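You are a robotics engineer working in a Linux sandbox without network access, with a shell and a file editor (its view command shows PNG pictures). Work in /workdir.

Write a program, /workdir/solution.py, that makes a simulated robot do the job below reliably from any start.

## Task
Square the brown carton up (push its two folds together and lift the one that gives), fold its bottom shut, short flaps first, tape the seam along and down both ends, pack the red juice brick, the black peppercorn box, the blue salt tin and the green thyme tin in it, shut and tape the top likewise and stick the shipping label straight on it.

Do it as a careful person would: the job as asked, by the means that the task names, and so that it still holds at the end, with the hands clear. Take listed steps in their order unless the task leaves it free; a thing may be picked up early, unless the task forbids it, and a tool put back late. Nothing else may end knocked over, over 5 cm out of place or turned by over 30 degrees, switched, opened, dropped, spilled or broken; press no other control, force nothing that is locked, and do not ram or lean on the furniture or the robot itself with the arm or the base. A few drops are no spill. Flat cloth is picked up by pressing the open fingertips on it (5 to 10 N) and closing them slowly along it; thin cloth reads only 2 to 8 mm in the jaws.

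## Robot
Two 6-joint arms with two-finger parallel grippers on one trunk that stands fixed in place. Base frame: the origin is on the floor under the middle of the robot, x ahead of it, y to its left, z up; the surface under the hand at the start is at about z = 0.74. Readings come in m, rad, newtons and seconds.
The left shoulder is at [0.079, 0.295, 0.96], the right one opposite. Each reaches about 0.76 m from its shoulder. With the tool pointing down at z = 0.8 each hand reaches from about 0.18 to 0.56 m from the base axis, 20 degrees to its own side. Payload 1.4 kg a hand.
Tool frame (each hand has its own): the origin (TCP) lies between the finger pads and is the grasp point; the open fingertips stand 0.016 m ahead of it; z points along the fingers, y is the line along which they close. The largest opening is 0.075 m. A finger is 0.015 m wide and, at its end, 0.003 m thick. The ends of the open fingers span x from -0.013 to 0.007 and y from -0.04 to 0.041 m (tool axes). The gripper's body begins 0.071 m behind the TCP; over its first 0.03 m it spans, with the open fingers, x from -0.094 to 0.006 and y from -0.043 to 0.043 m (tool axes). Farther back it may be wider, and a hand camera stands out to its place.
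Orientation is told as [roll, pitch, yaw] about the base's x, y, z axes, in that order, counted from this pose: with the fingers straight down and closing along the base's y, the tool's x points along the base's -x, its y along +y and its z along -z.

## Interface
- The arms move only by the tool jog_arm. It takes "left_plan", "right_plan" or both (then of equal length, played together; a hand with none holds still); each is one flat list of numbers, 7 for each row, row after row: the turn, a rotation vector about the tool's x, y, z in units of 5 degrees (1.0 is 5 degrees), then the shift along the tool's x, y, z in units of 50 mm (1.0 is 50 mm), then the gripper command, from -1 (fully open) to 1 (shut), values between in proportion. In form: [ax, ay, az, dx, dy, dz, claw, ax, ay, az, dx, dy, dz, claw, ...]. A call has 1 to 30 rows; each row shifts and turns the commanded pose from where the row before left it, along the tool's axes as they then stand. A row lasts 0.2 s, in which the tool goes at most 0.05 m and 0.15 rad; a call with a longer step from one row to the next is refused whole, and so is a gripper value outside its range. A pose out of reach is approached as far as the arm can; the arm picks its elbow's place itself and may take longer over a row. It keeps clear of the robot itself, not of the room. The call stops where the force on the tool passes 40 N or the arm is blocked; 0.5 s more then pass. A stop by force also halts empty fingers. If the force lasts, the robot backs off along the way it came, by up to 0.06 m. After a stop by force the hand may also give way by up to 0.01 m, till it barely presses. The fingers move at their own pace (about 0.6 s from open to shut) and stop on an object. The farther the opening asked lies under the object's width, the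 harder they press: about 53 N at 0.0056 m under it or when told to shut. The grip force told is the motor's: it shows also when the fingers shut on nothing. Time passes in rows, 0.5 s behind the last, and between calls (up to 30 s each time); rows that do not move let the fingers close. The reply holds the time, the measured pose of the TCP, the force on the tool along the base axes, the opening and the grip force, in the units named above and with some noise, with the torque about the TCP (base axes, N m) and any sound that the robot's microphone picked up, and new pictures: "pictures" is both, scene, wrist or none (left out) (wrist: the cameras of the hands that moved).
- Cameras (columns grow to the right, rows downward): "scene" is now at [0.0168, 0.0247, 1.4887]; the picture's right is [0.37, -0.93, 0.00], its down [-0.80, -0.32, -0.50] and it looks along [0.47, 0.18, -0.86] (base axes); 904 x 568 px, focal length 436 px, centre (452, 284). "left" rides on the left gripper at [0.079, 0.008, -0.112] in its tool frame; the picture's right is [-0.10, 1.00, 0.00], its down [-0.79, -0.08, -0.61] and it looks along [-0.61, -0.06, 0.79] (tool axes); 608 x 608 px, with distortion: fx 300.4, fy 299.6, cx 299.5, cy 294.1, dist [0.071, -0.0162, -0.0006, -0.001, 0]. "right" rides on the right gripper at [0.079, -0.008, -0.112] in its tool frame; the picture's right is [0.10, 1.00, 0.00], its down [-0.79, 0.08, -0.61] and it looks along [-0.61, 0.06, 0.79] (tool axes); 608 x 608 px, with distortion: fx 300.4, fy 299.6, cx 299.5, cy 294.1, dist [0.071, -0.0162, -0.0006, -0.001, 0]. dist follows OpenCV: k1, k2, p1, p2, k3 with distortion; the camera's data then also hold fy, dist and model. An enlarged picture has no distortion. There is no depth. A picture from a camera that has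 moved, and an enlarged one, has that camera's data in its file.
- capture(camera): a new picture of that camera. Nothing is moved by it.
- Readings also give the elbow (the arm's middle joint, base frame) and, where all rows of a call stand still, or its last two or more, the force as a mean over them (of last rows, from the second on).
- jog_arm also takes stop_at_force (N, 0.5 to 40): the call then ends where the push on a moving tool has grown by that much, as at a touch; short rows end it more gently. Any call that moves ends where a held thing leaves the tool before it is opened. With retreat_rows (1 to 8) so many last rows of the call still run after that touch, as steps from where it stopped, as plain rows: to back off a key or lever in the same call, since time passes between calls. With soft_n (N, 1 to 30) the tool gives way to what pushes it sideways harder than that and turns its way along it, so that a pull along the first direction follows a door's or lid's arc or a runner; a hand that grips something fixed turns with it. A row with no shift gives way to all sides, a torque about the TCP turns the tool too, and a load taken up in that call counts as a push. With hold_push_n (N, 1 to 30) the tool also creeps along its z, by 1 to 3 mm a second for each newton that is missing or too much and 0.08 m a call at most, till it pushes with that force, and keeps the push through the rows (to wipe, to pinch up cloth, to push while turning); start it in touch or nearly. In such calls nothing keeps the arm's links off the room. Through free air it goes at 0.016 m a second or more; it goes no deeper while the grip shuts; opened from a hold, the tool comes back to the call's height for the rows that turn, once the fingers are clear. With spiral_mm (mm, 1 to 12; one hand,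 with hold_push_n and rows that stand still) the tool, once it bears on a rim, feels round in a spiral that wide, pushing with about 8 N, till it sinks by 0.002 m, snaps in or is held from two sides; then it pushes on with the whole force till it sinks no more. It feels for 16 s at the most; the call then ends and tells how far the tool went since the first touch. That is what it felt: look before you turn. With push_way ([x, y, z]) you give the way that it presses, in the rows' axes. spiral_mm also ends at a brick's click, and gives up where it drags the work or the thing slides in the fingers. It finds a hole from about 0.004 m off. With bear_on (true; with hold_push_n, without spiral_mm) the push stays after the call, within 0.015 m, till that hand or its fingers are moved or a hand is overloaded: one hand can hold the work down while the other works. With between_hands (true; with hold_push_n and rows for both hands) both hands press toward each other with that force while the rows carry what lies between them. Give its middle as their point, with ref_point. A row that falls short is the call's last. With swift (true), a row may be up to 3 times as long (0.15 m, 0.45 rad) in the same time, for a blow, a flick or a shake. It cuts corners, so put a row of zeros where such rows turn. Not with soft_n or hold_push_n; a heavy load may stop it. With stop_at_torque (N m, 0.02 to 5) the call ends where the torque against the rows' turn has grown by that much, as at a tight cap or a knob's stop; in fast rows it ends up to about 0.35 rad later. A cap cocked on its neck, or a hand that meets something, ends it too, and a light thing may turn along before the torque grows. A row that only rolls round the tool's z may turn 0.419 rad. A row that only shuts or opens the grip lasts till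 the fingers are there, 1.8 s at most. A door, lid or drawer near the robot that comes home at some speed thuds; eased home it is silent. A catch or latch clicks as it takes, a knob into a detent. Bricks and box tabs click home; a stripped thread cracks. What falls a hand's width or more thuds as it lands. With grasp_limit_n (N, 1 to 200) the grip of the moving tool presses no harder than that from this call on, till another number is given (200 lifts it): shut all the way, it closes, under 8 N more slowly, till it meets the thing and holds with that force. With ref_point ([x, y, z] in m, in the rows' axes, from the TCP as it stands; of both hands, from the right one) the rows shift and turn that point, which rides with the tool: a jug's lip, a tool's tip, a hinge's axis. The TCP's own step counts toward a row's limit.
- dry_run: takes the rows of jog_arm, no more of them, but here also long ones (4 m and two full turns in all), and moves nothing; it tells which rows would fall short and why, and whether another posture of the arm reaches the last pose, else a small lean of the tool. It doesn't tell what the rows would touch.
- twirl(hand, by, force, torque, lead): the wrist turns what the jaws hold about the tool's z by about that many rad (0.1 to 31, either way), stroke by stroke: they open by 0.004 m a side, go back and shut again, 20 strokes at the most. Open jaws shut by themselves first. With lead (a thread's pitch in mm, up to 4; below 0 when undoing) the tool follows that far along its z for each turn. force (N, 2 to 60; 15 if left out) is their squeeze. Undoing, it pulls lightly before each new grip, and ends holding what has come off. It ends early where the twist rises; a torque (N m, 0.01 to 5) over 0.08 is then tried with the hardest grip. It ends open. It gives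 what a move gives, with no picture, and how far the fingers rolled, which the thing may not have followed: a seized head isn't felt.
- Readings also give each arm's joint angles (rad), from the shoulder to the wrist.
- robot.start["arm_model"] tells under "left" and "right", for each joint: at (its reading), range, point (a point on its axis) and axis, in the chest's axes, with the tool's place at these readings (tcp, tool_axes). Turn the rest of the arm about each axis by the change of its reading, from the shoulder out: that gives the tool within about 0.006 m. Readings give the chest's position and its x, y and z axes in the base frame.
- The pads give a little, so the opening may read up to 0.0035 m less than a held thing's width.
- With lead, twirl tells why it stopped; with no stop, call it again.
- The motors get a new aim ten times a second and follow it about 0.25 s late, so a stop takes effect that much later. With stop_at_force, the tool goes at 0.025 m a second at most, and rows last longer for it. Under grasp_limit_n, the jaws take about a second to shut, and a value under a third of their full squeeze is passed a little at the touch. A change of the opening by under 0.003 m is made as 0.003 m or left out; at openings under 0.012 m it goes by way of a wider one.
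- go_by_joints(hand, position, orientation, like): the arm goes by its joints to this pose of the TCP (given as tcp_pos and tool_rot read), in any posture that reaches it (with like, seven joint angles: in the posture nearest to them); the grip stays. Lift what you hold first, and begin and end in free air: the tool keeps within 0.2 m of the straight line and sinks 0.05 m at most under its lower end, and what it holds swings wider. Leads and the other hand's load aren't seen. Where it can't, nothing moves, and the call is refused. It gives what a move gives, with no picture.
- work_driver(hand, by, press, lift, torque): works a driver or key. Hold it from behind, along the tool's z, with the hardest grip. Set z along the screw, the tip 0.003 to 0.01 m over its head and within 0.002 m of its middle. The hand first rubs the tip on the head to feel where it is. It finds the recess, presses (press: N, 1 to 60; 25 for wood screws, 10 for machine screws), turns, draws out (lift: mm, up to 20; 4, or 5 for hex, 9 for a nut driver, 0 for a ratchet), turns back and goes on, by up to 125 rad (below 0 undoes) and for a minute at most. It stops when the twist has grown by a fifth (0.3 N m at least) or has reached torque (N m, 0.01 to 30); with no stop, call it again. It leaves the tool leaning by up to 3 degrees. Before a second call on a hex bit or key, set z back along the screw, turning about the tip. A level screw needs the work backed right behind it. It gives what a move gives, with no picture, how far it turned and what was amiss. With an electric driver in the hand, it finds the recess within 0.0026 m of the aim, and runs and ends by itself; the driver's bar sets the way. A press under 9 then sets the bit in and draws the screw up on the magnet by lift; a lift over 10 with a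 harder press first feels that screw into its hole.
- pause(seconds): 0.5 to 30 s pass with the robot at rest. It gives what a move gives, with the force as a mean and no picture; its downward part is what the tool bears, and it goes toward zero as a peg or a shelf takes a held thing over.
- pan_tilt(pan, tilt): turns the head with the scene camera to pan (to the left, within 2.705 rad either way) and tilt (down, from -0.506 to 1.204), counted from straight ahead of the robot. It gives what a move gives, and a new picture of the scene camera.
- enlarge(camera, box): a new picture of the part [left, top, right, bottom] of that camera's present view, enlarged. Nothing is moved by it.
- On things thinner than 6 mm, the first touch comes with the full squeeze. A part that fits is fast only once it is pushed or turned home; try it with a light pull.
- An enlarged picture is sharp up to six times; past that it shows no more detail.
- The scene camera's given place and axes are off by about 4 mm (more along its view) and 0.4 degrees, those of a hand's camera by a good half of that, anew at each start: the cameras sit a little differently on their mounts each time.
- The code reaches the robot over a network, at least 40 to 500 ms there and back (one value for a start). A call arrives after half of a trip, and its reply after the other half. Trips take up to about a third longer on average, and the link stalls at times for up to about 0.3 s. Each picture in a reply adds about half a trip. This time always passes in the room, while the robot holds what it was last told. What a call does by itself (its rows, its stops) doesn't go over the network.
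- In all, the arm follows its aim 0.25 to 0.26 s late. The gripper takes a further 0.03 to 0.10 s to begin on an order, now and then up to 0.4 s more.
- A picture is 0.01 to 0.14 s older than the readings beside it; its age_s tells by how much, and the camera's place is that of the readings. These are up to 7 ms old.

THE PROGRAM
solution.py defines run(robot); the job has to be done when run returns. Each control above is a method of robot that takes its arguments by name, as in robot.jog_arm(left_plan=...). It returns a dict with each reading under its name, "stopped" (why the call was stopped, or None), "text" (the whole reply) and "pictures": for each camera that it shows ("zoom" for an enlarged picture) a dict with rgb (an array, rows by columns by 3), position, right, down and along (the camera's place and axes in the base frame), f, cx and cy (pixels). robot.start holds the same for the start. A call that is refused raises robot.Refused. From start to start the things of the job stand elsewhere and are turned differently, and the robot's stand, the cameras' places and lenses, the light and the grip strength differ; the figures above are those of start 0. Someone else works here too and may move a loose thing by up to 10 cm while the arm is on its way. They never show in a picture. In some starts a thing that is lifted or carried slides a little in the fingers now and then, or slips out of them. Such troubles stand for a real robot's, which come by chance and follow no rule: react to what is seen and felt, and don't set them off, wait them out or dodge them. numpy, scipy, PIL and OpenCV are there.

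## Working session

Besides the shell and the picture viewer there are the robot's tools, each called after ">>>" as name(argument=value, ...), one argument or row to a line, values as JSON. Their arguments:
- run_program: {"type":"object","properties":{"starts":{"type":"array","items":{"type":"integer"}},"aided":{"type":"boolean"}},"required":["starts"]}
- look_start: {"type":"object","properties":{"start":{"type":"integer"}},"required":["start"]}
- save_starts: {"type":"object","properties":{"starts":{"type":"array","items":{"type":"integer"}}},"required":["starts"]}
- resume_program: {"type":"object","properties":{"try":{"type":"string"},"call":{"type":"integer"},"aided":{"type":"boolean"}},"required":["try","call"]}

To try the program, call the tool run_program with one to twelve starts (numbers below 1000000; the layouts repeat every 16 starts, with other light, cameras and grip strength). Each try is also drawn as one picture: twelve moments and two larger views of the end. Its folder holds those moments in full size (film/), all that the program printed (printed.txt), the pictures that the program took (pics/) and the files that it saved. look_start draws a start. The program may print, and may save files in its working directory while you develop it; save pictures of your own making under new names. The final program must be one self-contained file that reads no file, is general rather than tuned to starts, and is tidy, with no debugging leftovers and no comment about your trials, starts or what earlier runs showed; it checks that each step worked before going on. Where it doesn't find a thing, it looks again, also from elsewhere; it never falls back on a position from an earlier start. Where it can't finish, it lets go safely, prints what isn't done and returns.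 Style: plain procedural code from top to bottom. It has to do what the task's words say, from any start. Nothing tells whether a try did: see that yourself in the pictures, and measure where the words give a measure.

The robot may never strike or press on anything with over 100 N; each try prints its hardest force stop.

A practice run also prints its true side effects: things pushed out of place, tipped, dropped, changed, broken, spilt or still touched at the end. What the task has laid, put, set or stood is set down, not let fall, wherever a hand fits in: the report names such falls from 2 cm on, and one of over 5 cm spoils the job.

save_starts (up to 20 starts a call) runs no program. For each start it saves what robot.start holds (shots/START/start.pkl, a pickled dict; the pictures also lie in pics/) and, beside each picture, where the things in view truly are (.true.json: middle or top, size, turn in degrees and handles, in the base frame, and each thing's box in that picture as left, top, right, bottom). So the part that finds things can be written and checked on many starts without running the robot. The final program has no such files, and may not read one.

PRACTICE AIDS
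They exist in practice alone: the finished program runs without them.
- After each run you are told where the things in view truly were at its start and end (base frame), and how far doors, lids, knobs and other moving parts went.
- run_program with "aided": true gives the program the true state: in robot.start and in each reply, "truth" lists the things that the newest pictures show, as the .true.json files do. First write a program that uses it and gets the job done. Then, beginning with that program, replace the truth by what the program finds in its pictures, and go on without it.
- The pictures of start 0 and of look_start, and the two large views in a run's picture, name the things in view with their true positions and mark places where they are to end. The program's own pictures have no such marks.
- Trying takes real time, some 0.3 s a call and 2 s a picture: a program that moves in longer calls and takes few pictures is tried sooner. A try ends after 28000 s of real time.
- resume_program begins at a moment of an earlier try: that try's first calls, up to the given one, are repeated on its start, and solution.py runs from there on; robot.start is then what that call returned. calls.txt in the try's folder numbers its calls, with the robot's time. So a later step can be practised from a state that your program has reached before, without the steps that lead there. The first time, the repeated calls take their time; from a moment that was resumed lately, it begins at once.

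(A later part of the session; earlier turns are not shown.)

```bash
cd /workdir && cat src/b_see.py src/c_find.py
```

```text
# ---- pictures
CYLINDER = np.array([level(a * D) + z * Z for a in range(0, 360, 20) for z in (-1, 1)])
HUES = {'white': V(0, 0, 0.2), 'bright': V(0.4, 0.4, 0.2), 'grey': V(-0.9, 0, 1.2), 'red': V(0.18, -0.24, 0), 'green': V(-0.16, 0.38, -0.32), 'blue': V(-0.36, 0, 0.28), 'tape': V(1.05, -0.95, 0)}
def solids(boxes, form=CORNERS): return [(T, form * half) for T, half in boxes]
def camera_frame(p): return frame(Rotation.from_matrix(np.column_stack([p['right'], p['down'], p['along']])).as_matrix(), p['position'])
def picture(p):
    """A picture freed of distortion, with its camera's frame and matrix."""
    M = np.array([[p['f'], 0, p['cx']], [0, p.get('fy', p['f']), p['cy']], [0, 0, 1]]); rgb = np.asarray(p['rgb'], np.uint8)
    if 'dist' in p: rgb = cv2.undistort(rgb, M, np.array(p['dist'], float))
    return {'rgb': rgb.astype(np.float32), 'T': camera_frame(p), 'M': M, 'hidden': np.zeros(rgb.shape[:2], np.uint8)}
def pixel(pic, P, T=None):
    p = at(inv(pic['T'] if T is None else T), P) @ pic['M'].T
    return p[..., :2] / np.maximum(p[..., 2:], 1e-3)
def sample(image, uv, border=0):
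    uv = np.asarray(np.clip(uv, -1e4, 1e4), np.float32); flat = uv.reshape(len(uv), -1, 2)
    return cv2.remap(image, flat[..., 0], flat[..., 1], cv2.INTER_LINEAR, borderValue=border).reshape(uv.shape[:-1] + image.shape[2:])
def paint(pic, bodies):
    """The mask of what these convex bodies cover."""
    mask = np.zeros(pic['hidden'].shape, np.uint8)
    for T, points in bodies:
        P = at(T, points); P = P[at(inv(pic['T']), P)[:, 2] > 0.01]
        if len(P): cv2.fillConvexPoly(mask, cv2.convexHull(np.clip(pixel(pic, P) * 8, -1e5, 1e5).astype(np.int32)), 1, shift=3)
    return mask
def hide(pic, P, r):
    """Mark what these balls hide."""
    for c, radius in zip(at(inv(pic['T']), P), r):
        if c[2] < 0.3 * norm(c) or norm(c) < 1.05 * radius: continue
        rim = (c + CYLINDER[::2, :2] @ axes(c, Y)[:, :2].T * radius / np.sqrt(1 - radius ** 2 / dot(c, c))) @ pic['M'].T
        if rim[:, 2].min() > 0.002: cv2.fillConvexPoly(pic['hidden'], (rim[:, :2] / rim[:, 2:]).astype(np.int32), 1)
def view(camera, p):
    """A picture with its camera's corrected place, and what the robot itself hides in it."""
    pic = picture(p); pic['told'] = pic['T']
    if camera == 'scene': pic['T'] = pic['T'] @ nudge(S['head'])
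    else:
        pic['q'] = joints(camera); pic['T'] = pose(camera) @ inv(reading(camera)) @ pic['T'] @ nudge(S['fix'][camera][18:])
        pic['hidden'][max(0, int(p['cy'] + 0.42 * p['f'])):] = 1
    for hand in HANDS:
        P, r = balls(hand, joints(hand), opening(hand)); n = 2 * len(FINGER) if hand == camera else None
        hide(pic, P[:n], r[:n] + (0.003 if hand == camera else 0.008))
        if hand != camera: hide(pic, BASE[hand] + np.outer((-0.04, 0.02, 0.08), Z), [0.055] * 3)
    for T, half in S['things']['plate']: pic['hidden'] |= paint(pic, [(T, GRID * (half + 0.004) + z * half * Z) for z in (-1, 1)])
    pic['hidden'][:5] = pic['hidden'][-5:] = pic['hidden'][:, :5] = pic['hidden'][:, -5:] = 1
    return pic
def look(camera): return view(camera, call('capture', camera=camera)['pictures'][camera])
def turn_head(pan, tilt=1.0):
    pic = view('scene', call('pan_tilt', pan=pan, tilt=tilt)['pictures']['scene']); S['eye'] = {k: pic[k] for k in ('T', 'M')}
    return pic
def close_up(point, half):
    """A picture from the head, enlarged to this many metres round the point."""
    size = V(*S['size']); r = half * S['eye']['M'][0, 0] / norm(point - S['eye']['T'][:3, 3])
    if (np.abs(pixel(S['eye'], point) - size / 2) + r > size / 2).any(): turn_head(heading(point))
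    r = size * min(r / size[1], 0.5)
    u = np.clip(pixel(S['eye'], point), r, size - r)
    return view('scene', call('enlarge', camera='scene', box=[int(a) for a in np.r_[u - r, u + r]])['pictures']['zoom'])
def tone(pic, name):
    """How strongly each pixel shows this colour; the print on the items is filled in."""
    if name not in pic:
        c = cv2.GaussianBlur(pic['rgb'], (0, 0), 0.8) + 10; size = int(0.006 * pic['M'][0, 0] / (pic['T'][2, 3] - TABLE)) * 2 + 1
        image = np.float32(-0.2 * np.log(c.max(-1)) if name == 'black' else c @ V(1, 0, -1) / c.sum(-1) if name == 'brown' else np.log(c) @ HUES[name])
        pic[name] = image if name in ('brown', 'white', 'bright', 'grey', 'tape') else cv2.morphologyEx(image, cv2.MORPH_CLOSE, cv2.getStructuringElement(cv2.MORPH_ELLIPSE, (size, size)))
    return pic[name]
def outline(pic, bodies, step=4):
    """Points on the bodies' common outline: whose they are, where on it, the outward direction in the picture, and their pixels."""
    whose, local, normal, uv = [], [], [], []
    for k, (T, points) in enumerate(bodies):
        c = pixel(pic, at(T, points)); ring = cv2.convexHull(c.astype(np.float32), returnPoints=False)[:, 0]
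        for i, j in zip(ring, np.roll(ring, -1)):
            n = min(int(norm(c[j] - c[i]) / step + 0.5), 150)
            if not n: continue
            p = points[i] + (points[j] - points[i]) * ((np.arange(n) + 0.5) / n)[:, None]
            whose += [k] * n; local.append(p); uv.append(pixel(pic, at(T, p))); normal += [unit((c[j] - c[i])[::-1] * (1, -1))] * n
    if not whose: return np.zeros(0, int), np.zeros((0, 3)), np.zeros((0, 2)), np.zeros((0, 2))
    whose, local, normal, uv = np.array(whose), np.vstack(local), np.array(normal), np.vstack(uv)
    mask = paint(pic, bodies); rim = cv2.findContours(cv2.morphologyEx(mask, cv2.MORPH_CLOSE, np.ones((7, 7))), cv2.RETR_EXTERNAL, cv2.CHAIN_APPROX_SIMPLE)[0]
    mask = cv2.drawContours(mask, rim, -1, 1, cv2.FILLED).astype(np.float32)
    free = (sample(mask, uv + 2 * normal) + sample(mask, uv + 6 * normal) < 0.3) & (sample(mask, uv - 4 * normal) > 0.5)
    return whose[free], local[free], normal[free], uv[free]
def edges(pic, image, uv, normal, reach):
    """Where, along each normal, the image steps down; by how much; and whether that line is in plain view."""
    w = max(2, reach // 4); t = np.arange(-reach - w, reach + w + 1.0)
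    lines = uv[:, None] + t[:, None] * normal[:, None]
    run = np.cumsum(sample(image, lines), 1)
    fall = (2 * run[:, w:-w] - run[:, :-2 * w] - run[:, 2 * w:]) / w
    i = (fall * np.exp(-0.3 * (t[w:-w] / reach) ** 2))[:, 1:-1].argmax(1) + 1; k = np.arange(len(uv))
    a, b, c = fall[k, i - 1], fall[k, i], fall[k, i + 1]
    off = t[w + i] + 0.5 + np.clip(0.5 * (a - c) / np.minimum(a - 2 * b + c, -1e-6), -1, 1)
    return off, b, sample(pic['hidden'].astype(np.float32), lines, 1).max(1) < 0.5
def solve(misfit, x, spread, scale, times=3):
    """Robust least squares with a pull toward zero; spread is each unknown's likely size."""
    for _ in range(times):
        r = misfit(x); J = np.column_stack([misfit(x + 1e-3 * s * e) - r for s, e in zip(spread, np.eye(len(x)))]) / 1e-3
        w = 1 / (1 + (r / scale) ** 2) ** 2 / scale ** 2
        x = x - spread * np.linalg.solve(J.T @ (J * w[:, None]) + np.eye(len(x)), J.T @ (w * r) + x / spread)
    return x
def fit_outline(pics, colour, shape, x, spread, reaches, camera=lambda x, pic: pic['T'], part=0.85):
    """Fit the unknowns x so that the outline of the bodies shape(x) lies on the edges of this colour; gives the share of it that does."""
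    for reach in reaches:
        seen, strength, bodies, count, whole = [], [], shape(x), 0, 0
        for pic in pics:
            moved = dict(pic, T=camera(x, pic)); whose, local, normal, uv = outline(moved, bodies)
            if not len(uv): continue
            off, fall, clear = edges(pic, tone(pic, colour), uv, normal, reach); ok = clear & (fall > 0.03); count += clear.sum(); whole = max(whole, len(uv))
            seen.append((pic, whose[ok], local[ok], normal[ok], dot(uv[ok], normal[ok]) + off[ok])); strength += list(np.minimum(fall[ok] / 0.07, 1))
        if count < 12: return x, 0
        def misfit(x):
            T = np.array([b[0] for b in shape(x)])
            return np.concatenate([dot(pixel(pic, (T[k, :3, :3] @ p[..., None])[..., 0] + T[k, :3, 3], camera(x, pic)), n) - goal for pic, k, p, n, goal in seen])
        x = solve(misfit, x, spread, reach / 2.5)
    return x, dot(np.abs(misfit(x)) < reach / 2, strength) / max(count, part * whole)
def slid(T, x):
    """A frame turned about the upright through its origin by x[2], and shifted by x[0] and x[1]."""
    return frame(rz(x[2]) @ T[:3, :3], T[:3, 3] + V(x[0], x[1], 0))
def scan(pics, colour, plates, spots, turns, margin):
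    """The few frames, at these spots and turns, in which this colour best steps down across the rims of these plates."""
    rim = GRID[np.abs(GRID).max(1) > 0.99]; rim = np.vstack([rim, rim * np.where(np.abs(rim) < 1, 0.6, 1)])
    inner, outer = [np.vstack([at(T, rim * np.maximum(half + m, half / 4)) for T, half in plates]) for m in (-margin, margin)]
    score, seen = np.zeros((2, len(turns), len(spots)))
    for pic in pics:
        image = np.where(pic['hidden'], np.nan, cv2.GaussianBlur(tone(pic, colour), (0, 0), 1.5)).astype(np.float32)
        for k, turn in enumerate(turns):
            a, b = [sample(image, pixel(pic, spots[:, None] + P @ rz(turn).T), np.nan) for P in (inner, outer)]
            score[k] += np.nan_to_num(np.clip(a - b, -0.05, 0.3)).sum(1); seen[k] += np.isfinite(a - b).sum(1)
    best = []; score /= np.sqrt(seen + 1)
    for _ in range(3):
        k, i = np.unravel_index(score.argmax(), score.shape); best.append(frame(rz(turns[k]), spots[i])); score[:, norm(spots - spots[i]) < 5 * margin] = -1
    return best
def refine(pics, colour, bodies, T, slack, part=0.85):
    """The frame near T in which the outline of these bodies fits the pictures, and the share of it that does."""
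    pixels = max(pic['M'][0, 0] / norm(pic['T'][:3, 3] - T[:3, 3]) for pic in pics); size = max(norm(at(B, points)).max() for B, points in bodies)
    x, share = fit_outline(pics, colour, lambda x: [(slid(T, x) @ B, points) for B, points in bodies], np.zeros(3), V(slack, slack, slack / size) * 2, np.geomspace(max(slack * pixels, 6), max(0.004 * pixels, 4), 4).astype(int), part=part)
    return slid(T, x), share
def spread_over(T, half, step):
    """Points that cover this level rectangle."""
    return at(T, np.array(list(itertools.product(np.arange(-half[0], half[0], step), np.arange(-half[1], half[1], step), [0]))))
# ---- the things, and where they are
LENGTH, WIDTH, HEIGHT, FLAP, BOARD = 0.21, 0.15, 0.106, 0.0755, 0.0035
LABEL = V(0.114, 0.076)
ITEMS = {'red juice brick': V(0.085, 0.048, 0.036), 'blue salt tin': V(0.052, 0.052, 0.04), 'green thyme tin': V(0.046, 0.046, 0.038), 'black peppercorn box': V(0.068, 0.044, 0.03)}
def offset(*p): return frame(np.eye(3), p)
def panels(K, skew=np.pi / 2, flaps=np.zeros((2, 4))):
    """The carton's boards as boxes: 4 walls (front, left, back, right), their bottom flaps, their top flaps."""
    d = V(-np.cos(skew), np.sin(skew), 0) * WIDTH / 2
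    ring = [-X * LENGTH / 2 - d, X * LENGTH / 2 - d, X * LENGTH / 2 + d, -X * LENGTH / 2 + d]
    walls, lids = [], [[], []]
    for i in range(4):
        p, q = ring[i], ring[(i + 1) % 4]; u = unit(q - p); out = V(u[1], -u[0], 0); mid = (p + q + out * BOARD) / 2; h = HEIGHT / 2 - 0.004 * (i % 2)
        walls.append(box(K @ frame(np.transpose([u, Z, out]), mid), norm(q - p), 2 * h, BOARD))
        for end, up in enumerate((-1, 1)):
            c, s = np.cos(flaps[end][i]), np.sin(flaps[end][i]); v = c * up * Z - s * out
            lids[end].append(box(K @ frame(np.transpose([u, v, c * up * out + s * Z]), mid + up * h * Z + v * FLAP / 2), norm(q - p) - 0.006, FLAP, BOARD))
    return walls + lids[0] + lids[1]
def lying(C, skew):
    """The frame of the carton lying on its front wall. C is that wall's frame: x toward the top flaps, y toward the left fold."""
    R = C[:3, [1, 2, 0]]
    return frame(R, C[:3, 3] + BOARD * Z + R @ V(-np.cos(skew), np.sin(skew), 0) * WIDTH / 2)
TOP = box(offset(0, 0, -0.012), 0.7, 0.95, 0.024)
LEAFLET = box(frame(ry(-60 * D), (0.076, 0, 0.132)), 0.305, 0.42, 0.003)
FEEDER, PEEL_BAR = box(offset(0.032, 0, -0.0375), 0.104, 0.12, 0.075), box(offset(-0.026, 0, -0.004), 0.014, 0.1, 0.008)
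ROLL, HANDLE = box(offset(0.0345, 0.0075, 0), 0.108, 0.108, 0.048), box(offset(-0.089, -0.017, 0), 0.125, 0.019, 0.028)
SHEET = box(offset(0, -WIDTH / 2, 0.005), HEIGHT + 2 * FLAP, LENGTH + WIDTH, 0.01)
# For each kind: its colour, its height, its plates to scan for, its bodies, the turns to try, its obstacles.
KINDS = {'table': ('grey', 0, [TOP], solids([TOP]), np.arange(-60, 61, 2.5), [box(offset(0, 0, -0.1), 4, 4, 0.2), box(offset(0, 0.625, 0), 4, 0.3, 4), box(offset(0.5, 0, 0), 0.3, 4, 4), box(offset(0, -1.005, 0), 0.7, 1, 0.085)]),
         'leaflet': ('white', 0, [LEAFLET], solids([LEAFLET]), np.arange(-30, 31, 5), [LEAFLET, box(offset(0.14, 0, 0.08), 0.1, 0.42, 0.16)]),
         'label': ('white', 0.075, [box(np.eye(4), *LABEL, 0)], solids([box(np.eye(4), *LABEL, 0.0005)]), np.arange(-60, 61, 8), [FEEDER, PEEL_BAR, box(offset(-0.045, 0, 0), 0.024, 0.08, 0.004)]),
         'gun': ('brown', 0.029, [ROLL, HANDLE], solids([ROLL], CYLINDER) + solids([HANDLE]), np.arange(0, 360, 6),
                 [box(offset(0.0345, 0.0075, 0), 0.11, 0.11, 0.058), box(offset(0.12, -0.03, 0), 0.07, 0.065, 0.058), box(offset(-0.09, -0.017, 0), 0.13, 0.024, 0.034)]),
         'carton': ('brown', 0, [SHEET], solids(panels(lying(np.eye(4), 2 * D), 2 * D)), np.arange(-90, 90, 4), [SHEET])}
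def item_kinds(name):
    """The ways in which an item can rest on the table, the upright one first."""
    colour, size = name.split()[0], ITEMS[name]; round_ = name.endswith('tin')
    for R in (np.eye(3), rx(90 * D), ry(90 * D))[:3 - round_]:
        whole = box(np.eye(4), *np.abs(R @ size)); turns = [0] if round_ and R[2, 2] > 0.5 else np.arange(0, 180, 15)
        yield colour, whole[1][2], [whole], solids([box(frame(R, 0 * Z), *size)], CYLINDER if round_ else CORNERS), np.array(turns), [whole]
def set_thing(name, T, kind=None):
    S['kind'][name] = kind = kind or S['kind'][name]; S['at'][name] = T = T if len(kind[4]) > 1 else offset(*T[:3, 3]); S['things'][name] = [(T @ B, half) for B, half in kind[5]]
def slots_show(pics, C):
    """How dark the slots between the flat carton's flaps are, if it lies in this frame."""
    lines = at(C, np.array([[(x * side, LENGTH / 2 - WIDTH + y, 0.012) for y in np.arange(-0.012, 0.0121, 0.001)] for x in np.arange(0.065, 0.12, 0.005) for side in (1, -1)]))
    light = np.vstack([sample(np.where(pic['hidden'], np.nan, tone(pic, 'white')), pixel(pic, lines), np.nan) for pic in pics])
    return np.nansum(np.median(light, 1) - light.min(1)) / max(np.isfinite(light).all(1).sum(), 1)
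def without_others(name, pics):
    """These pictures with the other things hidden that stand up from the table."""
    others = [b for n in S['at'] if n not in (name, 'table') for b in solids(S['things'][n])]
    return [dict(pic, hidden=pic['hidden'] | paint(pic, others)) for pic in pics]
def kinds(name): return list(item_kinds(name)) if name in ITEMS else [KINDS[name]]
def likely(kind, pics, T, half):
    """The few frames in this rectangle where a thing of this kind is most likely to be, and how far off they may be."""
    colour, height, plates, _, turns, _ = kind; margin = np.clip(max(half[1] for _, half in plates) / 8, 0.009, 0.02)
    return scan(pics, colour, plates, spread_over(frame(T[:3, :3], V(*T[:2, 3], TABLE + height)), half, margin), turns * D + heading(T[:3, 0]), margin), margin
def shown(pic, bodies, T):
    """The share of these bodies' corners that is in plain view in this frame."""
    return 1 - sample(pic['hidden'], pixel(pic, np.vstack([at(T @ B, points) for B, points in bodies])), 1).mean()
def find(name, pics, T, half):
    """Search this rectangle for a thing: its frame, the share of its outline that is seen to fit, and its kind."""
    best = None, 0, None; pics = without_others(name, pics); half_turn = frame(rz(np.pi), -WIDTH * Y)
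    doubts = {'carton': [half_turn], 'table': [offset(-0.05, 0, 0), offset(0.05, 0, 0)], 'leaflet': [offset(-0.09, 0, 0)]}.get(name, [])
    for kind in kinds(name):
        frames, margin = likely(kind, pics, T, half)
        for G, slack in itertools.product(frames + [G @ T for G in frames for T in doubts], (1.3 * margin, 2.2 * margin)):
            G, share = refine(pics, kind[0], kind[3], G, slack)
            if name == 'gun': share *= min(1, 0.6 + max(shown(pic, kind[3], G) for pic in pics))
            if share > best[1] + 0.2 * (kind is not best[2]) and (name != 'carton' or slots_show(pics, G) > slots_show(pics, G @ half_turn)): best = G, share, kind
    return best
def views(hand, point, near, far, count=100000):
    """Free postures in which the hand's camera sees this point from between these distances."""
    Q = S['rng'].uniform(LOW + V(0.5, 0.7, 0.6, 0.1, 0.15, 0.1), HIGH - V(0.9, 0.6, 0.3, 0.1, 0.15, 0.1), (count, 6))
    T = fk(hand, Q) @ S['mount'][hand]; v = point - T[:, :3, 3]; d = norm(v); v = unit(v)
    ok = (d > near) & (d < far) & (dot(v, T[:, :3, 2]) > np.cos(26 * D)) & (v[:, 2] < -0.55) & (dot(v, T[:, :3, 1]) < 0.1)
    ok &= np.min([box_gap(S['things']['plate'][0], point - v * d[:, None] * t) for t in np.linspace(0.2, 1, 9)], 0) > 0.03; Q = Q[ok]
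    return Q[gap(hand, Q) > 0.05]
def look_at(point):
    """A picture of this point from the nearer hand's camera, clear of the fingers, or none."""
    hand = min(HANDS, key=lambda hand: norm(point - BASE[hand])); Q = views(hand, point, 0.25, 0.45)
    if not len(Q): return []
    T = fk(hand, Q) @ S['mount'][hand]; v = unit(point - T[:, :3, 3])
    travel(hand, Q[(norm(Q - S['aim'][hand]) * 0.1 + v[:, 2] + 1.5 * dot(v, T[:, :3, 1])).argmin()], 0.075, room=0.04)
    pic = look(hand); park(hand)
    return [pic]
def park(*hands):
    """Bring these hands, or both, out of the head's view of the table."""
    def park_one(hand):
        Q = np.array([(turn if hand == 'left' else -turn, back, 1.5, 1.25, 0, 0) for turn in (0.3, 0.15, 0, -0.15) for back in (-0.35, -0.55, -0.75)])
        q = Q[np.minimum(gap(hand, Q, skip=['arm']), 0.045).argmax() if 'table' in S['at'] else 7]
        if norm(q - S['aim'][hand]) > 0.05: travel(hand, q)
    for hand in [hand for hand in hands or HANDS if attempt(park_one, hand)]: park_one(hand)
def looks(pics):
    """These pictures, then pictures with the head turned, then pictures of the table from the hands."""
    yield list(pics) or [look('scene')]
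    park(); yield [turn_head(S['pan'] + turn, 1.1) for turn in (0.6, -0.6)] + [turn_head(S['pan'])]
    for x, y in ((-0.15, -0.3), (-0.2, 0.3), (0.1, -0.1), (-0.2, 0), (0.1, 0.3)) * ('table' in S['at']):
        pics = look_at(at(S['at']['table'], x, y, 0))
        if pics: yield pics
def middle_of(name):
    """The middle of a thing, and how far it reaches from there."""
    P = np.vstack([at(T, points) for T, points in solids(S['things'][name])]); middle = (P.min(0) + P.max(0)) / 2
    return middle, norm(P - middle).max()
SEEN = {'table': 0.45, 'leaflet': 0.5, 'carton': 0.4, 'label': 0.7, 'gun': 0.75}
def hunt(name, pics=()):
    """Search for a thing all over the table; a small one is made sure of in a close-up."""
    T, half = (S['at']['table'], TOP[1] - 0.03) if name != 'table' and 'table' in S['at'] else (place(0.45, -0.15, 0), V(0.35, 0.4))
    for pics in looks(pics):
        for G in likely(kinds(name)[0], without_others(name, pics), T, half)[0] if name in (*ITEMS, 'gun') and 'q' not in pics[0] else [None]:
            G, share, kind = find(name, pics, T, half) if G is None else find(name, [close_up(G[:3, 3], 0.1 if name in ITEMS else 0.18)], G, V(0.036, 0.036))
            if share > 0.3 and ('q' in pics[0] or name in (*ITEMS, 'gun') and share < SEEN.get(name, 0.6)):
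                again = find(name, look_at(G[:3, 3]) or pics, G, V(0.08, 0.08))
                if not 0.3 < again[1] < share or norm((again[0] - G)[:3, 3]) > 0.02: G, share, kind = again
            P('  hunt', name, round(share, 2))  # dev
            if share > SEEN.get(name, 0.6):
                versus(name, G)  # dev
                return set_thing(name, G, kind)
    raise Failed('the %s is not to be seen' % name)
def check(name, pics, slack=0.012, part=0.85):
    """Fit a thing near its last place; gives whether it is still there."""
    colour, _, _, bodies, _, _ = S['kind'][name]; T, share = refine(without_others(name, pics), colour, bodies, S['at'][name], slack, part)
    there = share > min(SEEN.get(name, 1), 0.6, part + 0.08)
    if there: set_thing(name, T)
    versus(name, T, '%.2f' % share)  # dev
    draw(pics[0], [[(T @ B, p) for B, p in bodies]], 'fit_%03d_%s.jpg' % (S['n'], name.split()[0]))  # dev
    return there
def in_view(name, pic):
    """Whether little hides a thing's last place in this picture."""
    return shown(without_others(name, [pic])[0], S['kind'][name][3], S['at'][name]) >= 0.75
def watch():
    """Look whether the loose things in view are still in their places, and find those that are not."""
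    pic = look('scene'); pic['hidden'] |= paint(pic, solids(S['things']['carton']))
    for name in [name for name in S['at'] if name in (*ITEMS, 'gun') and in_view(name, pic)]:
        colour, _, _, bodies, _, _ = S['kind'][name]; T = S['at'][name]; G, share = refine(without_others(name, [pic]), colour, bodies, T, 0.01, 0.5)
        if share < 0.5 or norm((G - T)[:3, 3]) > 0.008:
            P('  watch', name, round(share, 2), np.round((G - T)[:3, 3], 3))  # dev
            locate(name)
def locate(name):
    """Measure closely where a thing is, and search for it if it is not at its last place."""
    for _ in range(4):
        middle, size = middle_of(name)
        if check(name, [close_up(middle, size + 0.03)]): return
        pics = look_at(middle)
        if pics and (check(name, pics) or check(name, pics, 0.025)): return
        G, share, kind = find(name, pics, S['at'][name], V(0.04, 0.04)) if pics else (None, 0, None)
        if share > SEEN.get(name, 0.6) + 0.1: return set_thing(name, G, kind)
        hunt(name)
    raise Failed('the %s cannot be made out' % name)
def calibrate_head():
    """Learn how the head's camera sits on its mount, from pictures of the flat carton with the head turned several ways."""
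    C = S['at']['carton']; middle = at(C, SHEET[0][:3, 3]); bodies = KINDS['carton'][3]; pics = []
    for turn, tilt in ((0.6, 1.0), (0, 0.75), (-0.6, 1.0), (0, 1.2)):
        turn_head(heading(middle) + turn, tilt); pics.append(close_up(middle, 0.2))
    spread = np.r_[[0.35 * D] * 3, 0.003, 0.003, 0.005, 0.02, 0.02, 0.1]
    x, share = fit_outline(pics, 'brown', lambda x: [(slid(C, x[6:]) @ B, points) for B, points in bodies], np.zeros(9), spread, (24, 12, 6, 4, 4), lambda x, pic: pic['told'] @ nudge(x[:6]))
    if share > 0.5: S['head'] = x[:6]; set_thing('carton', slid(C, x[6:]))
    P('head', round(share, 2), np.round(x[:3] / D, 2), np.round(x[3:6] * 1e3, 1))  # dev
    turn_head(S['pan'])
    return share > 0.5
ARM_SPREAD = np.r_[V(1, 1, 1, 2.5, 2.5, 2.5) * D, [0.07] * 6, [0.6 * D] * 3, [0.006] * 3, [0.25 * D] * 3, [0.002] * 3]
def calibrate(hand, count=14):
    """Learn where the arm truly stands, from pictures of the flat carton that its camera takes in many postures."""
    C = S['at']['carton']; bodies = [(C @ B, points) for B, points in KINDS['carton'][3]]; mount = S['mount'][hand]
    Q = views(hand, at(C, SHEET[0][:3, 3]), 0.27, 0.42, 300000); stops, pics = list(Q[:1]), []
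    while len(stops) < min(count, len(Q)): stops.append(Q[np.min([norm((Q - q) * V(2, 2, 2, 1, 1, 0.7)) for q in stops], 0).argmax()])
    while stops:
        travel(hand, stops.pop(np.argmin([norm(q - S['aim'][hand]) for q in stops])), 0.075, room=0.04); pics.append(look(hand))
    park(hand)
    x, share = fit_outline(pics, 'brown', lambda x: bodies, np.zeros(24), ARM_SPREAD, (40, 40, 24, 12, 6, 4), lambda x, pic: links(hand, pic['q'], x)[0] @ mount @ nudge(x[18:]))
    P('calibrated', hand, len(Q), round(share, 2), np.round(x[:6] / D, 1), np.round(x[6:12], 2), np.round(x[12:15] / D, 1), np.round(x[15:18] * 1e3))  # dev
    if share > 0.5: S['fix'][hand] = x
    return share > 0.5
def survey():
    """Find the table and all that is on it, and learn the cameras' and the arms' errors."""
    S['pan'] = 0; S['things']['unseen'] = [box(offset(0, 0, TABLE), 3, 3, 0.08)]; park()
    hunt('carton', [turn_head(pan) for pan in (0.5, -0.6, 0)]); S['pan'] = heading(S['at']['carton'][:3, 3]) / 2
    if not any(calibrate_head() or hunt('carton') for _ in range(3)): raise Failed('the head does not agree with its camera')
    pics = [turn_head(S['pan'] + turn) for turn in (0.5, -0.5, 0)]
    for name in ('table', 'leaflet', 'label'): hunt(name, pics)
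    for hand in HANDS:
        for attempt in range(3):
            locate('carton'); before = S['at']['carton']; good = calibrate(hand); locate('carton')
            if good and norm((S['at']['carton'] - before)[:3, 3]) < 0.005: break
        else: raise Failed('the %s arm does not agree with its camera' % hand)
    for name in ('gun', *ITEMS): hunt(name)
    del S['things']['unseen']; S['home'] = dict(S['at']); set_carton(lying(S['at']['carton'], 2 * D), 2 * D, np.zeros((2, 4)))
```

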